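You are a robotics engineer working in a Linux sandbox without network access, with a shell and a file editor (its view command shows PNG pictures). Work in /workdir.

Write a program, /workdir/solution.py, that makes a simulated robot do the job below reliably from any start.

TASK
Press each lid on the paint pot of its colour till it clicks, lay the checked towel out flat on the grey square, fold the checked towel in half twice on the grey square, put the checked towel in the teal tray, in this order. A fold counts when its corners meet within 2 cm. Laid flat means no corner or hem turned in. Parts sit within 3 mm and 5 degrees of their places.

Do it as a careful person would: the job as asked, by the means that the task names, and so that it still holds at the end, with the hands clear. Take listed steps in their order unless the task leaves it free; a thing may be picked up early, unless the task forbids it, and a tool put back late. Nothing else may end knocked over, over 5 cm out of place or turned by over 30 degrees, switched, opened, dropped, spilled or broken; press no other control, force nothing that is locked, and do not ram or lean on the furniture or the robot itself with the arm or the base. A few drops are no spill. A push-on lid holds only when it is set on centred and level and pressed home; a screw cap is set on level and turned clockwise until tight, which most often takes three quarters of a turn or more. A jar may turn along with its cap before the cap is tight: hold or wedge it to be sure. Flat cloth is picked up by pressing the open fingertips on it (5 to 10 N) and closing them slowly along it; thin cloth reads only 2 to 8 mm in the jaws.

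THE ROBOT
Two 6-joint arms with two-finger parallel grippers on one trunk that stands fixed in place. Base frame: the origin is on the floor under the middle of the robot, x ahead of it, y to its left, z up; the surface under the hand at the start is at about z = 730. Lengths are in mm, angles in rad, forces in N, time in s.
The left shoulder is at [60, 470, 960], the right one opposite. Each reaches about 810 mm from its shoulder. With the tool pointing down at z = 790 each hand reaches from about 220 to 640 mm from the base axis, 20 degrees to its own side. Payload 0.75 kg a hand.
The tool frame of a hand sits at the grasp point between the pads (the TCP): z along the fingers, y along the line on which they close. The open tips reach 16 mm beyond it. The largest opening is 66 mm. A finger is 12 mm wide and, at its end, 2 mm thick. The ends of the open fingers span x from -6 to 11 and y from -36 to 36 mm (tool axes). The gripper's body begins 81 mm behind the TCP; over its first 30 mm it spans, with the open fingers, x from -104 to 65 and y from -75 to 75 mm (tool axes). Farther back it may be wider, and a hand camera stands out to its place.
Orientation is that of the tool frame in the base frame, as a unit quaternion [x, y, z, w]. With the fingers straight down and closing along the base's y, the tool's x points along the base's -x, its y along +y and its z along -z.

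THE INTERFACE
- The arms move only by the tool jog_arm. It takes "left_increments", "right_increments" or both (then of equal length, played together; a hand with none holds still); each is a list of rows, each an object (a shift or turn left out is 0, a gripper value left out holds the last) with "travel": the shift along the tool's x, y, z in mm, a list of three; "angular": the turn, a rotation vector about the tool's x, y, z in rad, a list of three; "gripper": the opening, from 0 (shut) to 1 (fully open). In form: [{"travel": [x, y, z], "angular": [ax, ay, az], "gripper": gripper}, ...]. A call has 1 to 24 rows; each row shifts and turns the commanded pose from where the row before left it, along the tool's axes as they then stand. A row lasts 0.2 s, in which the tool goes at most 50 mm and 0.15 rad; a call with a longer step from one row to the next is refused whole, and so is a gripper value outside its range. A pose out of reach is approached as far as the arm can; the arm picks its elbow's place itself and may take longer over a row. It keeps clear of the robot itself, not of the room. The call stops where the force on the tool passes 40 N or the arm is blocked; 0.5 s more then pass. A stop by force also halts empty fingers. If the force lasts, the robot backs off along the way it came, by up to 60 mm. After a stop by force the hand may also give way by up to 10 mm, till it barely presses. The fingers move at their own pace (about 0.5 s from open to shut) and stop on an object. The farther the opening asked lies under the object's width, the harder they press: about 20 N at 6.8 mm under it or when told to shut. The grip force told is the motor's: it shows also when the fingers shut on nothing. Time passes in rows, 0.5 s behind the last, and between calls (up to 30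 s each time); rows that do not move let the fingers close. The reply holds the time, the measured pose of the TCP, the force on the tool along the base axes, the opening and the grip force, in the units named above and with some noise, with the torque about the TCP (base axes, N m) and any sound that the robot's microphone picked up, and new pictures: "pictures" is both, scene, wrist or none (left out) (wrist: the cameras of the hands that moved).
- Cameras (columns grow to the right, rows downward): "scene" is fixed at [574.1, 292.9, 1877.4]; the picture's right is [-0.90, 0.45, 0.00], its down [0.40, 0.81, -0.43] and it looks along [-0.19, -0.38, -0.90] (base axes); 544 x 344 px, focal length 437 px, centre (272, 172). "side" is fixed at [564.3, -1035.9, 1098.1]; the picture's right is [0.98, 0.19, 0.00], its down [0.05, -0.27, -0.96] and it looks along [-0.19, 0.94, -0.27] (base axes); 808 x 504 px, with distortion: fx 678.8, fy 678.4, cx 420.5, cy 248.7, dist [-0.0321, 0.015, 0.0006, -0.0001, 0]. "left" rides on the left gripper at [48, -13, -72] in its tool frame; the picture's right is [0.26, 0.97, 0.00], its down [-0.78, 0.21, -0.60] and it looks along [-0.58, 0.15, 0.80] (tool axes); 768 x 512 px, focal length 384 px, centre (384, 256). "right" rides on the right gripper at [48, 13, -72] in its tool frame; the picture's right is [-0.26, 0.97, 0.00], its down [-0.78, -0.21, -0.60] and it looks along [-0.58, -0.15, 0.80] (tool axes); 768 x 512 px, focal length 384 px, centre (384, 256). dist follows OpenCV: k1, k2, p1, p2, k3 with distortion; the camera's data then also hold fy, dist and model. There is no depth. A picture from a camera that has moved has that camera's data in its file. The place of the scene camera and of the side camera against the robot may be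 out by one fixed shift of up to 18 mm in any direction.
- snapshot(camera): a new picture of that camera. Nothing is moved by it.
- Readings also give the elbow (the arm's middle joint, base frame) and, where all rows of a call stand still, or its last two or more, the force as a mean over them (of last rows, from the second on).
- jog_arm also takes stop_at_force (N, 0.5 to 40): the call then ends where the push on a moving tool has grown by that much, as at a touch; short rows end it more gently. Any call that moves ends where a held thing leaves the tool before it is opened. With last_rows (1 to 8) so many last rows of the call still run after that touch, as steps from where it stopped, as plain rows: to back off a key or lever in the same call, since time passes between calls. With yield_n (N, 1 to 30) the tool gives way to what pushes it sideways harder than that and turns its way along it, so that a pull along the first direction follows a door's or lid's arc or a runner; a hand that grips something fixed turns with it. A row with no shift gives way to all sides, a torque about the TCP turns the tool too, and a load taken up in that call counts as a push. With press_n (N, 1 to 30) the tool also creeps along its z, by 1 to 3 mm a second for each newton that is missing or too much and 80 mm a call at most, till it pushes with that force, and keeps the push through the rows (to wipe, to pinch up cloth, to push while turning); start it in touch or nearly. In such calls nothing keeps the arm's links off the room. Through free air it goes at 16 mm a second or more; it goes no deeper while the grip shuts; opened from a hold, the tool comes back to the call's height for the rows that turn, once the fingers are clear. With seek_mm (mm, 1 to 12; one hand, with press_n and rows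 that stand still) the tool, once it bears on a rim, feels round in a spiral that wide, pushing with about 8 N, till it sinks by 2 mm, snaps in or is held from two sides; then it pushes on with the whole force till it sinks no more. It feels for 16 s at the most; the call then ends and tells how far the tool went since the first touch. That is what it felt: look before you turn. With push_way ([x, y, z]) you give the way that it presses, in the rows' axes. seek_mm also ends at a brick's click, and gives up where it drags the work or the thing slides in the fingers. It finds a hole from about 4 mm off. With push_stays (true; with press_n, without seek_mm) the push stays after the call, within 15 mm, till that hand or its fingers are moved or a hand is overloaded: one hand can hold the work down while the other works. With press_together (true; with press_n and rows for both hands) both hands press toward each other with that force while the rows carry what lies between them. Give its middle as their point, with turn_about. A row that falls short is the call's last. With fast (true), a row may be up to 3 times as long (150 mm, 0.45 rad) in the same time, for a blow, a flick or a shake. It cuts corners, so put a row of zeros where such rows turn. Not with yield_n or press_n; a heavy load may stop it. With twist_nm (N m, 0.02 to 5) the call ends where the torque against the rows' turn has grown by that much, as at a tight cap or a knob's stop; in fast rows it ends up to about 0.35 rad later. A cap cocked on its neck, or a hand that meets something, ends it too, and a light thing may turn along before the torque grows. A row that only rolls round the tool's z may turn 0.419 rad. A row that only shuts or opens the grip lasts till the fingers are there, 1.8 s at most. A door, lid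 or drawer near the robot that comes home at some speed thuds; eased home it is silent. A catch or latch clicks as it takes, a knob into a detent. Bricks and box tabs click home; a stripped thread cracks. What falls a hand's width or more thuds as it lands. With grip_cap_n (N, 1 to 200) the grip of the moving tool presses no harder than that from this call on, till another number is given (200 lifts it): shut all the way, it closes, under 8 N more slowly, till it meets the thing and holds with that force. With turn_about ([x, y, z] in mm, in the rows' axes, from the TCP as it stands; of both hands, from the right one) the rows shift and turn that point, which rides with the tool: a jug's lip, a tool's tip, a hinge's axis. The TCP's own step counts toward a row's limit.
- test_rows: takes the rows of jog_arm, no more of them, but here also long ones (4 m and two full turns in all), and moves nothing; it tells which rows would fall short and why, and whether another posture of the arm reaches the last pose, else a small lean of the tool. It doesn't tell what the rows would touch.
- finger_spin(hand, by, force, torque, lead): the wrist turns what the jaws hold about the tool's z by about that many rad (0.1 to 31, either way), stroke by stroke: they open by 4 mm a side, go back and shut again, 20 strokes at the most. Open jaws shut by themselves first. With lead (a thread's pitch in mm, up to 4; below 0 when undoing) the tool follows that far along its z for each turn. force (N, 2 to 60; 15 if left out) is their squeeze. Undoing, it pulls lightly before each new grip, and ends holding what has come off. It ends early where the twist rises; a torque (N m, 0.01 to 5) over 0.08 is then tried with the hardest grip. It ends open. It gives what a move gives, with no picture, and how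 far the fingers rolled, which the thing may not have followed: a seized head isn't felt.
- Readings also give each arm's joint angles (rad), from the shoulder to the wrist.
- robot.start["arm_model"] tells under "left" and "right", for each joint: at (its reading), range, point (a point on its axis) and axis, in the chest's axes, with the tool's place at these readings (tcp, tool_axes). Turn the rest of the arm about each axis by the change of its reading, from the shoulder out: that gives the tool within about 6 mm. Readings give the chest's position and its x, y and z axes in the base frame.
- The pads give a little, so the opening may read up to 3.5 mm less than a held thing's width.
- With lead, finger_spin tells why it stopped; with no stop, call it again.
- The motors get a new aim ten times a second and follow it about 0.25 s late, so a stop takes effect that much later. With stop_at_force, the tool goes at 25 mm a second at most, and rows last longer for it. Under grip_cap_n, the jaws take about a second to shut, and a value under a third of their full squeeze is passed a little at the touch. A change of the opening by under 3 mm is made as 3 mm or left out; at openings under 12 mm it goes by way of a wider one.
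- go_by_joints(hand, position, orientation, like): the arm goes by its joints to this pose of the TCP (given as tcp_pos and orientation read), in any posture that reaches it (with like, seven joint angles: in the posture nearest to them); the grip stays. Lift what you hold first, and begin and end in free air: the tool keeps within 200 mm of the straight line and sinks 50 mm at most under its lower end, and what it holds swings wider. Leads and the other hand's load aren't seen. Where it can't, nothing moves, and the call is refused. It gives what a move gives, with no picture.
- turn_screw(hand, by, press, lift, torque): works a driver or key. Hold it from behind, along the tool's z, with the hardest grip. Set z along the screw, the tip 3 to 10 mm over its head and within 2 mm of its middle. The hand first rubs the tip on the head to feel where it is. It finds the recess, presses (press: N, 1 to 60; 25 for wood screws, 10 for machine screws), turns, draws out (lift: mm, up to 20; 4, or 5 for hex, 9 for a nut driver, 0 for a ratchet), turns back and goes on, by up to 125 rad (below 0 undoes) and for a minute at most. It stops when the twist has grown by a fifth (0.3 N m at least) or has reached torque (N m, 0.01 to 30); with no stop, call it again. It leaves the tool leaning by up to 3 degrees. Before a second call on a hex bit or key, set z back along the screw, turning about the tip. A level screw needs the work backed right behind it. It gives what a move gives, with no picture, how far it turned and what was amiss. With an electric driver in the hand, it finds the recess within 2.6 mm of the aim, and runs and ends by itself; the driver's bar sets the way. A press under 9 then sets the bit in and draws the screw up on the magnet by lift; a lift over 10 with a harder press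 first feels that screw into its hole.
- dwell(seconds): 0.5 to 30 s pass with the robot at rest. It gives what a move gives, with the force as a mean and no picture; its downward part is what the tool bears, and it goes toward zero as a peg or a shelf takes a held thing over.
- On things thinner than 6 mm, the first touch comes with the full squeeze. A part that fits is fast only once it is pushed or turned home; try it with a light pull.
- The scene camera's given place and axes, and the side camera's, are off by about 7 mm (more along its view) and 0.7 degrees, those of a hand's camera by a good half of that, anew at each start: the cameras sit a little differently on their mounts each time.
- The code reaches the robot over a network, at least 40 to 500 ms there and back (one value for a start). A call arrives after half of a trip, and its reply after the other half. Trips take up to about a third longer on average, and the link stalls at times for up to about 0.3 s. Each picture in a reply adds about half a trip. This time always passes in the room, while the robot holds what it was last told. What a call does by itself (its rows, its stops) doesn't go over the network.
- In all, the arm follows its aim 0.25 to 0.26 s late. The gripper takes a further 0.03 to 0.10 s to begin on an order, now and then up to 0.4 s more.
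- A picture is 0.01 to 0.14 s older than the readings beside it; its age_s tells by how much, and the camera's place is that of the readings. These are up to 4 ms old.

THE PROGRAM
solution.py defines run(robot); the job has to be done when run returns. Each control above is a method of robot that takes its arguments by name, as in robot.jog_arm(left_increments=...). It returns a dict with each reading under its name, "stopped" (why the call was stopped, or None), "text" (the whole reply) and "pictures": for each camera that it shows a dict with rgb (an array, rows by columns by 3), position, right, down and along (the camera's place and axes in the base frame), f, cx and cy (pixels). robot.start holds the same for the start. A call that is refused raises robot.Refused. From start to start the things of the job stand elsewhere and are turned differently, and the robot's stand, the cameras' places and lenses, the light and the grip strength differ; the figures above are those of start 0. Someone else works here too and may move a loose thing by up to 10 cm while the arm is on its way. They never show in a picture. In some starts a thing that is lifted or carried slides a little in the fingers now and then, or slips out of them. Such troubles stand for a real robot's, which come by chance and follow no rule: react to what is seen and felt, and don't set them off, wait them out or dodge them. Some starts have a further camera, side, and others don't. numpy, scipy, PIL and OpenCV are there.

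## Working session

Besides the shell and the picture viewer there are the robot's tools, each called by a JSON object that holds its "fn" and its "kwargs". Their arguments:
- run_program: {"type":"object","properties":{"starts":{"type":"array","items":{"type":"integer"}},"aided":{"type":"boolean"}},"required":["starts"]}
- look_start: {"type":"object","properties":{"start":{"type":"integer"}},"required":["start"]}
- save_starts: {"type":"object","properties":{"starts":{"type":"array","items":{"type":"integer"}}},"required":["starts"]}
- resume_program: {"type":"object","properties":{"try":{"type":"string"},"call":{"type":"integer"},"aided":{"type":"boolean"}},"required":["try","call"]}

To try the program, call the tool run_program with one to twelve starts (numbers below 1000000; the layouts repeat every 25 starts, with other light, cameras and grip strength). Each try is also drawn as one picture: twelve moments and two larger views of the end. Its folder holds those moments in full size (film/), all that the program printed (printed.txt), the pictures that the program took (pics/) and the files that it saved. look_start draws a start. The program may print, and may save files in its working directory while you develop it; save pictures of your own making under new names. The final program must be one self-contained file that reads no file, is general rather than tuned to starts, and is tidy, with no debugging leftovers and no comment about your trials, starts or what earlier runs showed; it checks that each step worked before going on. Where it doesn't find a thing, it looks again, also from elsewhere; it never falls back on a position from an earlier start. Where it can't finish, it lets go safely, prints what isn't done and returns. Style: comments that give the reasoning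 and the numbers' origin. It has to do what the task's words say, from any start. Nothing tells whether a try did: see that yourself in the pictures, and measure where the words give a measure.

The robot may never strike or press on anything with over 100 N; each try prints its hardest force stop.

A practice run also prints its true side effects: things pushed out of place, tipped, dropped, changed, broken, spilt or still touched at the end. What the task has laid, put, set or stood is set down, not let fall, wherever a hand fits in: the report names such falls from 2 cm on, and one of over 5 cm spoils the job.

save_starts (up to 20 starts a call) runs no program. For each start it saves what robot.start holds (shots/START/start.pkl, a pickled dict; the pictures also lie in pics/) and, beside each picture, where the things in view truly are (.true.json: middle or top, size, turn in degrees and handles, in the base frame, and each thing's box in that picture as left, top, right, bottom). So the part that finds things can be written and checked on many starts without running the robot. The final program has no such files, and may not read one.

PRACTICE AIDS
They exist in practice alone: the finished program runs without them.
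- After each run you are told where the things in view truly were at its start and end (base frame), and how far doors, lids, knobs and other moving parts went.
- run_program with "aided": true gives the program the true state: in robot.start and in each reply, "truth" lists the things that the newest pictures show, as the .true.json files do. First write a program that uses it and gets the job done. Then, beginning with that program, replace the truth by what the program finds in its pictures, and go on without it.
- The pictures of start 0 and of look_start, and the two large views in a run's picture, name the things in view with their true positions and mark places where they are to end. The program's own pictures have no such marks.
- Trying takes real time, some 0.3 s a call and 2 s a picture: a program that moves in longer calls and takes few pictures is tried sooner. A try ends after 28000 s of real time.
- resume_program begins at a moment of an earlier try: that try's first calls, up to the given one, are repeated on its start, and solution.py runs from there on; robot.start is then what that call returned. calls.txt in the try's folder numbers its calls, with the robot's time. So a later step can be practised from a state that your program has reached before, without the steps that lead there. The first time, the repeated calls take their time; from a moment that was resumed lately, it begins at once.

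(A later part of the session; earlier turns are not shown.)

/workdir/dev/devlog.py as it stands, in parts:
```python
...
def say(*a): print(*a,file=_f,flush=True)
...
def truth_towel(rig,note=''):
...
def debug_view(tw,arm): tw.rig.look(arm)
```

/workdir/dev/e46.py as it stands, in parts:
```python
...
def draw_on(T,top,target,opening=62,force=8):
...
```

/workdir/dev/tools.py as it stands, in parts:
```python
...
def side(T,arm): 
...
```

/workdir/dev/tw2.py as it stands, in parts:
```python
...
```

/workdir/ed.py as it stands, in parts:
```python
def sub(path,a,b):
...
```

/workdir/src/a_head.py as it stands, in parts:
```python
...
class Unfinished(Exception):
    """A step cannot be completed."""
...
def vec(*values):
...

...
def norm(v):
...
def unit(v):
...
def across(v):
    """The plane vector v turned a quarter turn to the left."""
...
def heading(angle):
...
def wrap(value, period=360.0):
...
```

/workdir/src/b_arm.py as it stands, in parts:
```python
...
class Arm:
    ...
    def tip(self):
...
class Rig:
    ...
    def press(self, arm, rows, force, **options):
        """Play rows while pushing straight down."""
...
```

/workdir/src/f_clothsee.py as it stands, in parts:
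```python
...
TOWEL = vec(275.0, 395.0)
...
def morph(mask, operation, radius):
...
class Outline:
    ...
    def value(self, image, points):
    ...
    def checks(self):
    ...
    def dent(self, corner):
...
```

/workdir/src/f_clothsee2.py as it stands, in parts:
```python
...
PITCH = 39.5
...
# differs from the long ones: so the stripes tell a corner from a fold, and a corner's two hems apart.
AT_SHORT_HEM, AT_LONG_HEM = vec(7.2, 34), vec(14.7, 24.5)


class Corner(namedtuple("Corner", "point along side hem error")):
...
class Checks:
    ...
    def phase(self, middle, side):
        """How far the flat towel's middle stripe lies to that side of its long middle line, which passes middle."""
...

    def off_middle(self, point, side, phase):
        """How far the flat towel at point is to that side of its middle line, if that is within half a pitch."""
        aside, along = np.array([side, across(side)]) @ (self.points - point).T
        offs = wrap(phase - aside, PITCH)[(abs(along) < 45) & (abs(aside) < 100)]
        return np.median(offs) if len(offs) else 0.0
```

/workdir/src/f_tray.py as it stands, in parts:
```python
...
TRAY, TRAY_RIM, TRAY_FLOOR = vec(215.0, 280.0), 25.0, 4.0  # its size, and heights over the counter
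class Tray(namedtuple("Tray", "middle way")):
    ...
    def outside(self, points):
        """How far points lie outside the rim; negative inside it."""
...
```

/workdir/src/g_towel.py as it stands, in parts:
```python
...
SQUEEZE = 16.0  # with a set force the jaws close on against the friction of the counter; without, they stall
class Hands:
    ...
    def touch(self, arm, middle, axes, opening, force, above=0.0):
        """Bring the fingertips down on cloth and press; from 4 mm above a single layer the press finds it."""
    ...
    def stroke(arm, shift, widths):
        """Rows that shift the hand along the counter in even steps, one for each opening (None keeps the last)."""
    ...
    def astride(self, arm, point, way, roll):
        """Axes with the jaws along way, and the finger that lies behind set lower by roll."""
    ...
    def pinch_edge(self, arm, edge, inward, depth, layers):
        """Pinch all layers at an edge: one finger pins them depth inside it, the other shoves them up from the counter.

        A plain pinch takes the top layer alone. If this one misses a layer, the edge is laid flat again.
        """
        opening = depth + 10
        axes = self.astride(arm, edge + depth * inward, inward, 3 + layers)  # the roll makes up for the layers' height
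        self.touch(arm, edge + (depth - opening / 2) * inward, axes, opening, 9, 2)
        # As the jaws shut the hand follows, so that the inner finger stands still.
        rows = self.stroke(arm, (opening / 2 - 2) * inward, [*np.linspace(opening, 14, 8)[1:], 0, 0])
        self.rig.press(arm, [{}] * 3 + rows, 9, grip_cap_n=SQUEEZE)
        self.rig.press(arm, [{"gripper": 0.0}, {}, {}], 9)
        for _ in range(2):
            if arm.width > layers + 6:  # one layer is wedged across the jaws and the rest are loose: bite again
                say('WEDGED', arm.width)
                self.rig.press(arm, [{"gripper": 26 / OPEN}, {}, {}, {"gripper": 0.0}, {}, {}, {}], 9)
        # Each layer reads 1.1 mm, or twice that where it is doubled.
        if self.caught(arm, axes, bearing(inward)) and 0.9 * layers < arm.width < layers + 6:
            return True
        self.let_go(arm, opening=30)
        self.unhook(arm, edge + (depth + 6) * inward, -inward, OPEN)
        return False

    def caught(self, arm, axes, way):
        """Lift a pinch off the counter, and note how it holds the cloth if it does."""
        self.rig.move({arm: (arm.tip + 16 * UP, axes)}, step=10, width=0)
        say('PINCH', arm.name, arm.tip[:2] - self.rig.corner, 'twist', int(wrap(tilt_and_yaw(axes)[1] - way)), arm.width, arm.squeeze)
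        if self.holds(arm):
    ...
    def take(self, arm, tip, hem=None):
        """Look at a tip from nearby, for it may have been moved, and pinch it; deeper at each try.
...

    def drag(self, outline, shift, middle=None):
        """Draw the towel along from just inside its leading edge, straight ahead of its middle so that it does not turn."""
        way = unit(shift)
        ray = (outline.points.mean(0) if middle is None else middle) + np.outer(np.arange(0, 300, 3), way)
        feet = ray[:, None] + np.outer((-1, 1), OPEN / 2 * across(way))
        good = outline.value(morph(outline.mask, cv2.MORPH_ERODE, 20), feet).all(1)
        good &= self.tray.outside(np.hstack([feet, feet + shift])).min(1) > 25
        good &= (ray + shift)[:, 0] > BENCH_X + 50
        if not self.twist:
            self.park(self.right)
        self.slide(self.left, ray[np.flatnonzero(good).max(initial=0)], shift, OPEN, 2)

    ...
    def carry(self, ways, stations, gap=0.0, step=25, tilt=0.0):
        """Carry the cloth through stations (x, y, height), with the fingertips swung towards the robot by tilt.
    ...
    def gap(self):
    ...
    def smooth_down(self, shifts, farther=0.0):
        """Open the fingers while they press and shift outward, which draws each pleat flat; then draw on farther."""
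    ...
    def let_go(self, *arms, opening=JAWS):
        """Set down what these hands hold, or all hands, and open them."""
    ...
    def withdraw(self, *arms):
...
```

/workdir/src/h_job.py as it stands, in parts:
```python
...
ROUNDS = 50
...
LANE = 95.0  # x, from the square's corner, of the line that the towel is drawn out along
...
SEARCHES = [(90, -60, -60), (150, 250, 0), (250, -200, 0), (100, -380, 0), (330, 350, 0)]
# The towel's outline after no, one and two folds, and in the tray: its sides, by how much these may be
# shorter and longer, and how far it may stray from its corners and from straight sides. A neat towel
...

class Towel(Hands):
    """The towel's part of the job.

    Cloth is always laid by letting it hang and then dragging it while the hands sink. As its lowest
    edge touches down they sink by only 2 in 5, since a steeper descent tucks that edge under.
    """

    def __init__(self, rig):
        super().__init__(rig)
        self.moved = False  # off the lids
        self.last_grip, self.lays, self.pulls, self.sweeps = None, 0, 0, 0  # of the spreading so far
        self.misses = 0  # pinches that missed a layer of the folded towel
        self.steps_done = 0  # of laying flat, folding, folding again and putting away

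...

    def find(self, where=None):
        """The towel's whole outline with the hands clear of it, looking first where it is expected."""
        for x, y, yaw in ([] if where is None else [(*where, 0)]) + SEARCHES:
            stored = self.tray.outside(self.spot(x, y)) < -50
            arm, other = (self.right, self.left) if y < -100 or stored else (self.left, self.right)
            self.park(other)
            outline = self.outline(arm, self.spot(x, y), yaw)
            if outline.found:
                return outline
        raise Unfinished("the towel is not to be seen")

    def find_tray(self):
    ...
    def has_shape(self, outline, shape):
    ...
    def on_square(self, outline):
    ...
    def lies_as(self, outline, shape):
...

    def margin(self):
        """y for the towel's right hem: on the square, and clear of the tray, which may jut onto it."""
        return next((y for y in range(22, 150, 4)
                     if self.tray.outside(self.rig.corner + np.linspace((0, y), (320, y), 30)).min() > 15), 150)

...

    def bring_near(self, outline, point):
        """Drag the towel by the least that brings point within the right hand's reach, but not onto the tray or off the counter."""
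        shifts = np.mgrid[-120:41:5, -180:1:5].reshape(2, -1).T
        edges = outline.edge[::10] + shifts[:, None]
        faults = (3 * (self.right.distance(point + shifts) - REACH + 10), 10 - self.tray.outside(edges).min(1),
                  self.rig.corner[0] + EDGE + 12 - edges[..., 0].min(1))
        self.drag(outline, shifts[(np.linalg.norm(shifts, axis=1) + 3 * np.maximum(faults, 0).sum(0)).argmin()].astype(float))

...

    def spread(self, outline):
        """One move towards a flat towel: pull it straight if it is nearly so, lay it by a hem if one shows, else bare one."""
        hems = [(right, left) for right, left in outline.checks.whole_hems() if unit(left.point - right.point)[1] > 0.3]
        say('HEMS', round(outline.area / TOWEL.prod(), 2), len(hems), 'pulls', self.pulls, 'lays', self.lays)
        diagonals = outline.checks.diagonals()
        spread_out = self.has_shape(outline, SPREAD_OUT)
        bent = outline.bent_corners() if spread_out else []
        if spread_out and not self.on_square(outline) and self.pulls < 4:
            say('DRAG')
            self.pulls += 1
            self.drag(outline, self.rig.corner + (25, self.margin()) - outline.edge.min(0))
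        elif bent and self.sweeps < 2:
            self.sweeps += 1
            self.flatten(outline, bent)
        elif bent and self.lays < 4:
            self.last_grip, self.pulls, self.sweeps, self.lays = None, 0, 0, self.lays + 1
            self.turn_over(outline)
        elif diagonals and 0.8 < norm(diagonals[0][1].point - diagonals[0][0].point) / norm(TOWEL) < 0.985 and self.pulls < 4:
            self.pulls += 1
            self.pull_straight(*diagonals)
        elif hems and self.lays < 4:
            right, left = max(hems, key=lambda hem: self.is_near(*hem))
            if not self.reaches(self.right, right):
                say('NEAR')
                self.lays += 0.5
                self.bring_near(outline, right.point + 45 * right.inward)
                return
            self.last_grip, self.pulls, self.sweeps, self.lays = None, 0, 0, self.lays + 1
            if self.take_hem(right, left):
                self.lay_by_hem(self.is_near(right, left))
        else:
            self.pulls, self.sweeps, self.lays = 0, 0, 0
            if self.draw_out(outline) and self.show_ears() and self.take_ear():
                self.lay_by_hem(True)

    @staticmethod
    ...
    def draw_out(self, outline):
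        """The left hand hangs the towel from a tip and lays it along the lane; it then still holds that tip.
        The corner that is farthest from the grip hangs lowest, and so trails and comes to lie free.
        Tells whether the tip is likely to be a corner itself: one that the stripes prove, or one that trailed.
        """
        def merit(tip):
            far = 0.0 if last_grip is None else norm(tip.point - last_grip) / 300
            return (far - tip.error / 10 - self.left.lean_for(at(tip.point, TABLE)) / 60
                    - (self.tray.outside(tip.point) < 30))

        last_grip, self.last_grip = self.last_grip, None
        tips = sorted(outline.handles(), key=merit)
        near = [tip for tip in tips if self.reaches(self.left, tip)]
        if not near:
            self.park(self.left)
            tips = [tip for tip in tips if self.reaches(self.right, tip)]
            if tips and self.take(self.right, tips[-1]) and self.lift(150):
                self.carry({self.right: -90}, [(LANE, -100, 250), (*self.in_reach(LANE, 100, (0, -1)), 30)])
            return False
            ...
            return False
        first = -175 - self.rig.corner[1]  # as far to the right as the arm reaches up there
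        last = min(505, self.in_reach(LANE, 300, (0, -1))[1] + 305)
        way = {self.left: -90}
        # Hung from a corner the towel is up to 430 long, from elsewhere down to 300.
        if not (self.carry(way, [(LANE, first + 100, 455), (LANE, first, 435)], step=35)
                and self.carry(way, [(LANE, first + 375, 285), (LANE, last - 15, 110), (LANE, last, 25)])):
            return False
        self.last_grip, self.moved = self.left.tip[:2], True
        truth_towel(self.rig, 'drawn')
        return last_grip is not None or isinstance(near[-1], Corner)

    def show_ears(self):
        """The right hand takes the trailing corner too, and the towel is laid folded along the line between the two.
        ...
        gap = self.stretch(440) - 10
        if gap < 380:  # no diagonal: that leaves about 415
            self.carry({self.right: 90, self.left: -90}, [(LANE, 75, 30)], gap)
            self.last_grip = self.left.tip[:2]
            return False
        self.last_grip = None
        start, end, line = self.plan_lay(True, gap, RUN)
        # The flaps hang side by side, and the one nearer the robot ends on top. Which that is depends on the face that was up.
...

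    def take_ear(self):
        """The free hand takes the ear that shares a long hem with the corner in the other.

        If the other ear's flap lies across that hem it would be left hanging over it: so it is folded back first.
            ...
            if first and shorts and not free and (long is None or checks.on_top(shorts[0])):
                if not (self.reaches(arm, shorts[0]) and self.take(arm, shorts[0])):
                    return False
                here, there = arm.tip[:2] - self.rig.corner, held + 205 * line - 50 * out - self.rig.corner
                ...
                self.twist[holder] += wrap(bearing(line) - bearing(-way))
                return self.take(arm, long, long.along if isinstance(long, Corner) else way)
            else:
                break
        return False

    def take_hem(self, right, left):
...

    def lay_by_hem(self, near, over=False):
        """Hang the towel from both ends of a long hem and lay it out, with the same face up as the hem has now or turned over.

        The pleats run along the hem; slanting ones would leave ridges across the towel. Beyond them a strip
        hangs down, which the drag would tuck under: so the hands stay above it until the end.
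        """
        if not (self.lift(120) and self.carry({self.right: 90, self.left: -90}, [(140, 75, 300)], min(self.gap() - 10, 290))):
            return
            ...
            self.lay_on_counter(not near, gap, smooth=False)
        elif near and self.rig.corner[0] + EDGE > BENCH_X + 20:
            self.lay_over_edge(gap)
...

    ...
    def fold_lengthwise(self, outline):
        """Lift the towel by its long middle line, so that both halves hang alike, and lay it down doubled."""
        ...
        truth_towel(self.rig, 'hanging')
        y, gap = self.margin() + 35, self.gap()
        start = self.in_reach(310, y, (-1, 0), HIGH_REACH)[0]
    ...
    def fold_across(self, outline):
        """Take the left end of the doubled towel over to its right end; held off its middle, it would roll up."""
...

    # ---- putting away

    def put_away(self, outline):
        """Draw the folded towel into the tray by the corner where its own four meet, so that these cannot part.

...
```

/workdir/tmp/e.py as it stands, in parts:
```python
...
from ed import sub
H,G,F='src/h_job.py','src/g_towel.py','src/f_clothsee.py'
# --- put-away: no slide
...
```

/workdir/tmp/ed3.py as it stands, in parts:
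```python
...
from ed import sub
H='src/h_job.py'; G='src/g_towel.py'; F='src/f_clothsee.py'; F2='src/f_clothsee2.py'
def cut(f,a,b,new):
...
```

```bash
cd /workdir && cat > tmp/ed83.py <<'E'
from ed import sub
f='src/f_clothsee2.py'
sub(f,'''    def off_middle(self''','''    def insets(self, middle, way):
        """The flat towel's margins at the short hem that way leads to, and at the long hem to the left of way."""
        ahead = (self.points - middle) @ way  # half the towel's length is a whole number of pitches
        short = min(AT_SHORT_HEM, key=lambda margin: np.median(abs(wrap(ahead + margin, PITCH))))
        return vec(short, AT_LONG_HEM.mean() - self.phase(middle, across(way)))

    def corner_near(self, point, ways, insets):
        """Where the checks put the top layer's corner, given its hems' ways and margins and a point within half a pitch."""
        offsets = self.points - point
        places = insets + PITCH * np.round((offsets @ ways.T - insets) / PITCH)
        whole = np.flatnonzero(places.min(1) > 10)  # a crossing at the very hem may be cut off, or be of another layer
        chosen = whole[np.linalg.norm(places[whole], axis=1).argsort()[:5]]
        if len(chosen) < 3:
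            return point
        ideal, seen = places[chosen] @ ways @ (1, 1j), offsets[chosen] @ (1, 1j)
        spin = ((seen - seen.mean()) * (ideal - ideal.mean()).conj()).sum()
        shift = seen.mean() - np.exp(1j * np.angle(spin)) * ideal.mean()
        return point + (shift.real, shift.imag)

    def evenness(self, ways):
        """1 if the inner crossings lie on one lattice along ways; a flap or a ridge takes it under 0.75."""
        inner = self.points[self.outline.value(morph(self.outline.mask, cv2.MORPH_ERODE, 20), self.points)]
        return abs(np.exp(2j * np.pi * inner @ ways.T / PITCH).mean(0)).min() if len(inner) > 5 else 0.0

    def off_middle(self''')
sub(f,'''AT_SHORT_HEM, AT_LONG_HEM = vec(7.2, 34), vec(14.7, 24.5)
''','''AT_SHORT_HEM, AT_LONG_HEM = vec(7.2, 34), vec(14.7, 24.5)
BOTH_MARGINS = vec(AT_SHORT_HEM.sum(), AT_LONG_HEM.sum())
''')
f='src/h_job.py'
s=open(f).read()
a=s.index("# The towel's outline after no"); b=s.index("class Towel")
s=s[:a]+'''# The towel's outline: its sides, by how much these may be shorter and longer, and how far it may stray
# from its corners and from straight sides. The pleats that the hands leave make up to 15 mm of each.
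# The outline shows gross faults only: the checks have to tell whether the corners lie right.
Shape = namedtuple("Shape", "size shorter longer dent wave")
SPREAD_OUT, FLAT = Shape(TOWEL, 45, 15, 35, 25), Shape(TOWEL, 18, 10, 16, 15)
HALF = Shape(TOWEL / (2, 1), 18, 16, 19, 16)
STACK, QUARTER = Shape(TOWEL / 2, 28, 28, 22, 18), Shape(TOWEL / 2, 12, 11, 14, 12)


'''+s[b:]
a=s.index("        self.last_grip, self.lays, self.pulls"); b=s.index("    def find(self")
s=s[:a]+'''        self.last_grips, self.lays, self.pulls, self.sweeps = [], 0, 0, 0  # of the spreading so far
        self.insets = None  # the margins of the checks at the flat towel's near left corner
        self.misses = 0  # pinches that missed a layer of the folded towel
        self.touches = 0  # put to the folded towel to tidy it
        self.tried = 0  # the last step made, of folding, folding again and putting away
        self.steps_done = 0  # of laying flat and these three

    def run(self):
        """Look, and do the step that the towel's shape calls for; after one that went wrong, spread it afresh."""
        self.find_tray()
        outline = self.find()
        for _ in range(ROUNDS):
            where = self.step(outline)
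            if self.steps_done == 4:
                return
            self.let_go()
            truth_towel(self.rig, 'step%d' % self.tried)
            outline = self.find(where)
        raise Unfinished("the towel does not come out neatly")

    def step(self, outline):
        """Judge the last step and make the next; gives where the towel is then to be looked for."""
        if self.tried >= 2 and self.has_shape(outline, STACK):
            stored, in_tray = self.tray.outside(outline.edge).max() < 0, self.tray.middle - self.rig.corner
            if (stored or self.tried == 2) and self.tidy(outline, stored):
                return in_tray if stored else (100, 100)
            if stored and self.is_neat(outline, 17):
                self.steps_done = 4
                return in_tray
            if not stored and (self.tried == 3 or self.lies_as(outline, QUARTER) and self.is_neat(outline, 15)):
                self.steps_done, self.tried, self.touches = 3, 3, 1
                return in_tray if self.put_away(outline) else (100, 80)
        if self.tried >= 1 and self.lies_as(outline, HALF) and self.ends_meet(outline):
            self.steps_done, self.tried, self.touches = 2, 2, 0
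            self.fold_across(outline)
            return 100, 130
        bent = self.bent_corners(outline)
        if self.lies_as(outline, FLAT) and outline.area > 0.984 * TOWEL.prod() and not bent:
            self.steps_done, self.tried = 1, 1
            self.lays, self.pulls, self.sweeps, self.misses = 0, 0, 0, 0
            self.fold_lengthwise(outline)
            return 110, 230
        self.steps_done, self.tried = 0, 0
        self.spread(outline, bent)
        return 150, 230

'''+s[b:]
open(f,'w').write(s)
sub(f,'''    def margin(self):''','''    def read_insets(self, outline):
        right, left = (side.mean(0) for side in self.ends(outline))
        self.insets = outline.checks.insets((right + left) / 2, unit(left - right))

    def corner_of(self, outline, left, far):
        """A corner of the outline, and the ways from it along the long side and the short one."""
        ends = self.ends(outline)
        point = ends[left][far]
        along = unit(ends[1 - left][far] - point)
        return point, np.array([along, across(along) * np.sign(across(along) @ (ends[left][1 - far] - point))])

    def insets_at(self, left, far):
        return np.where((left, not far), self.insets, BOTH_MARGINS - self.insets)

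    def bent_corners(self, outline):
        """The corners of a spread towel that are not flat, each as where it should be, the way inward, and its dent.

        From where the checks put it, a flat corner falls short by under 9 mm and one that is tucked in by 15.
        Between these it stands up a little, which is let pass once it has been swept twice.
        """
        bent = outline.bent_corners() if self.has_shape(outline, SPREAD_OUT) else []
        if bent or not self.lies_as(outline, FLAT):
            return bent
        self.read_insets(outline)
        for far in (0, 1):
            corners = [self.corner_of(outline, left, far) for left in (0, 1)]
            # Seen from the near side, a far corner that stands up would look whole.
            seen = self.outline(self.left, (corners[0][0] + corners[1][0]) / 2 - (25, 0), -170, most=1) if far else outline
            for left, (point, ways) in enumerate(corners):
                if seen.found and seen.value(morph(seen.seen, cv2.MORPH_ERODE, 15), point):
                    point = seen.checks.corner_near(point, ways, self.insets_at(left, far))
                    say('DENT', left, far, round(seen.dent(point), 1))
                    if seen.dent(point) > (9 if self.sweeps < 2 else 12.5):
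                        bent.append((point, unit(ways.sum(0)), seen.dent(point)))
        return bent

    def ends_meet(self, outline):
        """Whether the corners of the doubled towel lie on each other. The top layer is what was the far half."""
        for left in (0, 1):
            point, ways = self.corner_of(outline, left, 1)
            lag = ways @ (outline.checks.corner_near(point + (4, 10) @ ways, ways, self.insets_at(left, 1)) - point)
            # The two layers add up to the towel's width less 4 mm for the bend: that tells of the one underneath.
            width = np.ptp(outline.edge[abs((outline.edge - point) @ ways[0] - 60) < 25] @ ways[1])
            hidden = 2 * width - lag[1] - (TOWEL[0] - 4)
            say('ENDS', left, lag, 'hidden %.0f' % hidden)
            if norm(lag) > 15 or hidden > 12:
                return False
        return True

    def lag(self, outline):
        """Of the towel folded twice: the corner at which its own four meet, the ways along its sides from there,
        and how far the top layer's corner lies along these. That layer is the outer one, which is what lags."""
        point, ways = self.corner_of(outline, 0, 1)
        edge = outline.edge[np.linalg.norm(outline.edge - point - 20 * ways[1], axis=1).argmin()]
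        point = point + (edge - point) @ ways[0] * ways[0]
        return point, ways, ways @ (outline.checks.corner_near(point + (14, 7) @ ways, ways, self.insets_at(1, 0)) - point)

    def is_neat(self, outline, most):
        _, ways, lag = self.lag(outline)
        say('NEAT', lag, 'even %.2f' % outline.checks.evenness(ways))
        return norm(lag) < most and outline.checks.evenness(ways) > 0.75

    def margin(self):''')
sub(f,'''    def bring_near(self''','''    def bring_onto_square(self, outline):
        self.drag(outline, self.rig.corner + (25, self.margin()) - outline.edge.min(0))

    def bring_near(self''')
sub(f,"    def spread(self, outline):","    def spread(self, outline, bent):")
sub(f,'''        spread_out = self.has_shape(outline, SPREAD_OUT)
        bent = outline.bent_corners() if spread_out else []
        if spread_out and not''','''        if self.has_shape(outline, SPREAD_OUT) and not''')
sub(f,'''            self.pulls += 1
            self.drag(outline, self.rig.corner + (25, self.margin()) - outline.edge.min(0))
''','''            self.pulls += 1
            self.bring_onto_square(outline)
''')
s=open(f).read().replace("self.last_grip, self.pulls, self.sweeps, self.lays = None,","self.last_grips, self.pulls, self.sweeps, self.lays = [],"); open(f,'w').write(s)
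sub(f,'''            if self.draw_out(outline) and self.show_ears() and self.take_ear():
                self.lay_by_hem(True)
''','''            if self.draw_out(outline) and self.show_ears():
                self.lay_by_ear()
''')
sub(f,'''            far = 0.0 if last_grip is None else norm(tip.point - last_grip) / 300
''','''            far = min((norm(tip.point - grip) for grip in last_grips), default=0.0) / 300
''')
sub(f,"        last_grip, self.last_grip = self.last_grip, None","        last_grips, self.last_grips = self.last_grips, []")
sub(f,"self.last_grip, self.moved = self.left.tip[:2], True","self.last_grips, self.moved = [self.left.tip[:2]], True")
sub(f,"return last_grip is not None or isinstance","return bool(last_grips) or isinstance")
sub(f,'''        if gap < 380:  # no diagonal: that leaves about 415
            self.carry({self.right: 90, self.left: -90}, [(LANE, 75, 30)], gap)
            self.last_grip = self.left.tip[:2]
            return False
        self.last_grip = None
''','''        self.last_grips = []
''')
sub(f,'''            return False
        self.smooth_down({self.right: -15 * heading(line)} if mirrored''','''            return False
        if gap < 380:  # no diagonal, which would leave about 415; but the flaps' tips are likely to be corners
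            self.last_grips = [self.left.tip[:2], self.right.tip[:2]]
            self.smooth_down({self.left: 15 * heading(line), self.right: -15 * heading(line)})
            return False
        self.smooth_down({self.right: -15 * heading(line)} if mirrored''')
sub(f,'''    def take_ear(self):
        """The free hand takes the ear that shares a long hem with the corner in the other.
''','''    def lay_by_ear(self):
        """The free hand takes the ear that shares a long hem with the corner in the other, and the towel is laid out.
''')
sub(f,'''self.take(arm, shorts[0])):
                    return False''','''self.take(arm, shorts[0])):
                    return''')
sub(f,'''                return self.take(arm, long, long.along if isinstance(long, Corner) else way)
            else:
                break
        return False
''','''                if self.take(arm, long, long.along if isinstance(long, Corner) else way):
                    self.lay_by_hem(True, sure=isinstance(long, Corner) or isinstance(self.taken[arm], Corner))
                return
            else:
                return
''')
sub(f,"def lay_by_hem(self, near, over=False):","def lay_by_hem(self, near, over=False, sure=True):")
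sub(f,'''so the hands stay above it until the end.
''','''so the hands stay above it until the end.
        Unless it is sure that they hold a hem, the towel may hang far longer, and is kept away from the counter's edge.
''')
sub(f,"elif near and self.rig.corner[0]","elif near and sure and self.rig.corner[0]")
sub(f,"y, gap = self.margin() + 35, self.gap()","y, gap = self.margin() + 42, self.gap()")
sub(f,'''    # ---- putting away
''','''    def tidy(self, outline, stored):
        """Bring the towel that is folded twice back onto the square, or its top layer up to the corner; tells whether it did."""
        point, ways, lag = self.lag(outline)
        say('LAG', lag, stored, self.touches)
        if not stored and not self.on_square(outline) and self.touches < 5:
            self.bring_onto_square(outline)
        elif lag[0] > 6 and norm(lag) > (13 if stored else 10) and self.touches < 3:
            # The checks tell 4 mm less than the true lag, for the edge is curled. The pin is on the bare strip.
            self.draw_on(self.right if stored else self.left, point + (9, 22) @ ways, unit((lag + (12, -4)) @ ways),
                         norm(lag) - 2, 4 + self.touches, TRAY_FLOOR * stored)
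        else:
            return False
        self.touches += 1
        return True

    # ---- putting away
''')
f='src/g_towel.py'
sub(f,'''    def drag(self''','''    def draw_on(self, arm, pin, inward, length, roll, above):
        """One finger pins the lower layers at pin, and the other draws the top layer towards it by length."""
        opening = length + 14  # across so short a span the lower layers do not buckle
        self.touch(arm, pin + opening / 2 * inward, self.astride(arm, pin, inward, roll), opening, 8, 5 + above)
        debug_view(self, arm)
        self.rig.press(arm, self.stroke(arm, -length / 2 * inward, np.linspace(opening, 14, 4)[1:]) + [{}, {}], 8,
                       grip_cap_n=SQUEEZE)
        debug_view(self, arm)
        self.withdraw(arm)

    def drag(self''')
E
python3 - <<'E'
import sys; sys.path.insert(0,'/workdir'); exec(open('/workdir/tmp/ed83.py').read())
E
grep -n "last_grip\b\|STORED\|take_ear\|TRAY_FLOOR" src/*.py dev/full.py dev/tw2.py tmp/mock*.py; cat src/i_main.py dev/full.py; cat tmp/mock3.py | head -70
```

```text
src/f_tray.py:3:TRAY, TRAY_RIM, TRAY_FLOOR = vec(215.0, 280.0), 25.0, 4.0  # its size, and heights over the counter
src/h_job.py:569:                         norm(lag) - 2, 4 + self.touches, TRAY_FLOOR * stored)
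src/h_job.py:605:            self.unhook(self.right, self.rig.corner + end + 12 * along, -along, 56, TRAY_FLOOR)
dev/tw2.py:2:HALF,QUARTER,STORED=Shape(TOWEL/(2,1),20,25,28,25),Shape(TOWEL/2,20,25,28,25),Shape(TOWEL/2,60,60,60,60)
tmp/mock.py:44:            tw.smooth_down({rig.left:15*way}); ok=tw.take_ear(); print('take_ear',ok)

# ---------------------------------------------------------------- the job

TOWEL_STEPS = ["lay the towel flat", "fold it in half", "fold it again", "put it in the tray"]


def run(robot):
    rig = Rig(robot)
    towel, lids = Towel(rig), None
    try:
        calibrate(rig)
        save_state(rig)
        lids = Lids(rig, towel)
        lids.run()
        say('LIDS DONE')
        towel.run()
        print("Done: the lids are on, and the towel lies folded in the tray.")
    except (Unfinished, robot.Refused) as reason:
        say('UNFINISHED', reason)
        steps = ["press on the %s lid" % colour for colour in PAINTS if lids is None or colour not in lids.closed]
        print("Stopped, since %s. Not done: %s." % (reason, "; ".join(steps + TOWEL_STEPS[towel.steps_done:])))
    if lids is not None:
        towel.let_go()
        lids.let_go()
        for arm in (rig.left, rig.right):
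            towel.park(arm)
CAP=1250
_tr=trace
def trace(rig,rows,reply,options):
    _tr(rig,rows,reply,options); rig.t=reply['time_s']
_sp=Towel.spread
def sp(self,o):
    if self.rig.t>CAP: raise Unfinished('time cap')
    _sp(self,o)
Towel.spread=sp
_lr=Lids.run
def lr(self):
    try: _lr(self)
    except Unfinished as e: say('LIDS FAILED',e); print('LIDS FAILED',e)
Lids.run=lr
_run=run
def run(robot):
    _run(robot); say('ALLDONE',_RIG[0].t); print('t',_RIG[0].t); truth_towel(_RIG[0],'step3')
import sys; sys.argv=sys.argv[:1]
exec(open('/workdir/tmp/mock.py').read().split("if __name__")[0])
def t(label,name,f,wmin=2.5):
    print('==',label,name); r,rig,tw,o=setup('074'+name); r.taut=335; r.wmin=wmin
    try: f(tw,o); tw.let_go(); print('  t',round(r.t))
    except Exception: traceback.print_exc()
t('spread','s0:259',lambda tw,o:tw.spread(o))
t('flatten','s0:259',lambda tw,o:tw.flatten(o,o.bent_corners()))
t('turn','s0:259',lambda tw,o:tw.turn_over(o))
t('turn','s24:322',lambda tw,o:tw.turn_over(o))
def lay(tw,o):
    h=o.checks.whole_hems(); h=[x for x in h if unit(x[1].point-x[0].point)[1]>0.3]; h=max(h,key=lambda x:tw.is_near(*x)); print(tw.take_hem(*h),tw.is_near(*h)); tw.lay_by_hem(True)
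t('lay','s24:322',lay)
t('spread','s0:123',lambda tw,o:tw.spread(o))
t('fold1','s24:322',lambda tw,o:tw.fold_lengthwise(o))
t('fold2','s24:347',lambda tw,o:tw.fold_across(o),4.2)
t('put','s24:371',lambda tw,o:tw.put_away(o),8.4)
t('drag','s24:322',lambda tw,o:tw.drag(o,vec(20,-20)))
```

```bash
cd /workdir && wc -l src/* && cat dev/full.py && cat mk.py && cat dev/devlog.py
```

```text
   159 src/a_head.py
   351 src/b_arm.py
   167 src/c_square.py
   100 src/d_lidsee.py
   210 src/e_lids.py
   180 src/f_clothsee.py
   154 src/f_clothsee2.py
    33 src/f_tray.py
   304 src/g_towel.py
   608 src/h_job.py
    26 src/i_main.py
  2292 total
CAP=1250
_tr=trace
def trace(rig,rows,reply,options):
    _tr(rig,rows,reply,options); rig.t=reply['time_s']
_sp=Towel.spread
def sp(self,o):
    if self.rig.t>CAP: raise Unfinished('time cap')
    _sp(self,o)
Towel.spread=sp
_lr=Lids.run
def lr(self):
    try: _lr(self)
    except Unfinished as e: say('LIDS FAILED',e); print('LIDS FAILED',e)
Lids.run=lr
_run=run
def run(robot):
    _run(robot); say('ALLDONE',_RIG[0].t); print('t',_RIG[0].t); truth_towel(_RIG[0],'step3')
import sys,glob,pickle,re
args=sys.argv[1:]; extra=''
if '--from' in args:
    i=args.index('--from'); run=args[i+1]; del args[i:i+2]
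    s=int(run.split('start')[1])%25
    d=pickle.load(open(f'/workdir/shots/{s}/start.pkl','rb'))
    st=[l for l in open(f'/workdir/runs/{run}/log.txt') if l.startswith('STATE')][0].split(' ',2)[2]
    extra=f"\nMODEL={d['arm_model']!r}\nSTATE={st}\ndef resumed(robot):\n    robot.start['arm_model']=MODEL; robot.start['chest position']=[0,0,960]\n    rig=Rig(robot); load_state(rig,STATE); save_state(rig); return rig\n"
parts=[open(p).read() for p in sorted(glob.glob('/workdir/src/*.py'))]
parts+= [open('/workdir/dev/devlog.py').read(),extra]+[open(p).read() for p in args]
s='\n'.join(parts); compile(s,'s','exec'); open('/workdir/solution.py','w').write(s)
import pickle, time, sys
np.set_printoptions(precision=1,suppress=True,linewidth=220)
_f=open('log.txt','w'); LOG=[]; _N=[0]; _T=[time.time()]
def say(*a): print(*a,file=_f,flush=True)
def trace(rig,rows,reply,options):
    _N[0]+=1; fr=sys._getframe(2); names=[]
    while fr and len(names)<3:
        if fr.f_code.co_name not in('jog','move','<module>'): names.append(fr.f_code.co_name)
        if fr.f_code.co_name=='run': break
        fr=fr.f_back
    for arm in rows:
        tip,R=arm.pose()
        say('#%d'%_N[0],'/'.join(names[::-1]),arm.name[0],'t=%.0f/%.0f'%(reply['time_s'],time.time()-_T[0]),tip,'roll %.1f lean %.0f'%(np.degrees(np.arcsin(R[2,1])),np.degrees(np.arccos(min(1,-R[2,2])))),'F',arm.force.round().astype(int),'w',arm.width,arm.squeeze,('STOP '+reply['stopped'].split(':',1)[-1][:44] if reply['stopped'] else ''),*[l[:170] for l in reply['text'].split('\n') if ('sound' in l or 'short' in l or 'click' in l or 'heard' in l)])
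    if reply.get('truth'): rig.truth={t['name']:t for t in reply['truth']} if not hasattr(rig,'truth') else {**rig.truth,**{t['name']:t for t in reply['truth']}}
_view=Arm.view; _V=[0]
def view(self,picture,other):
    v=_view(self,picture,other); _V[0]+=1
    with open('v%03d_%s.pkl'%(_N[0],self.name),'wb') as f:
        pickle.dump(dict(jpg=None,position=v.position,axes=v.axes,tip=v.tip,hand_axes=v.hand_axes,width=self.width,reading=v.reading,read_position=picture['position'],free=np.packbits(v.free),corner=_RIG[0].corner,truth=getattr(_RIG[0],'truth',None),png=cv2.imencode('.png',v.rgb[...,::-1])[1]),f)
    return v
Arm.view=view
_RIG=[None]; _init=Rig.__init__; _ov=Rig.overview
def init(self,robot):
    _init(self,robot); _RIG[0]=self
    if robot.start.get('truth'): self.truth={t['name']:t for t in robot.start['truth']}
Rig.__init__=init
def truth_towel(rig,note=''):
    if not hasattr(rig,'truth'): return
    r=rig.robot.snapshot(camera='scene'); _N[0]+=1
    rig.truth={**getattr(rig,'truth',{}),**{t['name']:t for t in r['truth']}}; t=rig.truth['checked towel']
    C=np.array(t['own_corners'])+at(rig.corner+SQUARE/2-rig.truth['grey square']['top'][:2],0); say('#%d'%_N[0],'TOWEL',note,(C-at(rig.corner,730)).astype(int).tolist(),t['lies_open'],t['top_z'],'edges',np.linalg.norm(C-np.roll(C,-1,0),axis=1))
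    if note[:4]=='step' and note!='step0': say('PAIRS',note,[int(norm(C[a]-C[b])) for a,b in((0,1),(3,2),(0,3),(1,2),(0,2),(1,3))])
    return C
def save_state(rig):
    say('STATE',_N[0],repr(dict(corner=rig.corner.round(2).tolist(),scene=rig.scene_corner.tolist(),left=rig.left.error.round(5).tolist(),right=rig.right.error.round(5).tolist())))
def load_state(rig,s):
    rig.corner=np.array(s['corner']);rig.scene_corner=np.array(s.get('scene',s['corner']));rig.left.error=np.array(s['left']);rig.right.error=np.array(s['right'])
def show_outline(o,views,crop=True,name=''):
    img=np.zeros(o.mask.shape+(3,),np.float32); best=np.zeros(o.mask.shape)
    for v in views:
        seen=v.sample(v.free,o.cells)>0.99; q=seen/np.linalg.norm(o.cells-v.position,axis=2)
        m=q>best; img[m]=v.sample(v.rgb,o.cells)[m]; best=np.maximum(best,q)
    img=cv2.resize(img[...,::-1].astype(np.uint8),None,fx=2,fy=2)
    px=lambda p:tuple(((np.asarray(p)[:2]-o.low)/CELL*2+0.5)[::-1].astype(int).tolist())
    for p in o.edge[::3]: cv2.circle(img,px(p),0,(0,255,0),-1)
    for t in o.tips(): cv2.line(img,px(t.point),px(t.point+30*t.inward),(255,100,0),2)
    if o.found:
        for c in o.checks.corners:
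            cv2.polylines(img,[np.array([px(p) for p in [c.point,*c.hem]])],False,(0,200,0),3); cv2.circle(img,px(c.point),7,(255,0,0),-1); cv2.putText(img,'%.0f'%c.error,px(c.point+35*c.inward),0,0.9,(255,0,0),2)
        for a,b in o.checks.whole_hems(): cv2.line(img,px(a.point+20*a.inward),px(b.point+20*b.inward),(255,0,255),2)
    if crop and o.found:
        a=px(o.points.min(0)-30);b=px(o.points.max(0)+30); img=img[max(0,a[1]):b[1],max(0,a[0]):b[0]]
    img=img.copy(); cv2.putText(img,name,(3,18),0,0.7,(0,255,255),2)
    return img
def debug(o,views):
    cv2.imwrite('o%03d.png'%_N[0],show_outline(o,views))
    say('OUTLINE',_N[0],int(o.area),[((t[0]-_RIG[0].corner).astype(int).tolist(),int(t.error)) for t in (o.handles() if o.found else [])])

def debug_view(tw,arm): tw.rig.look(arm)
```

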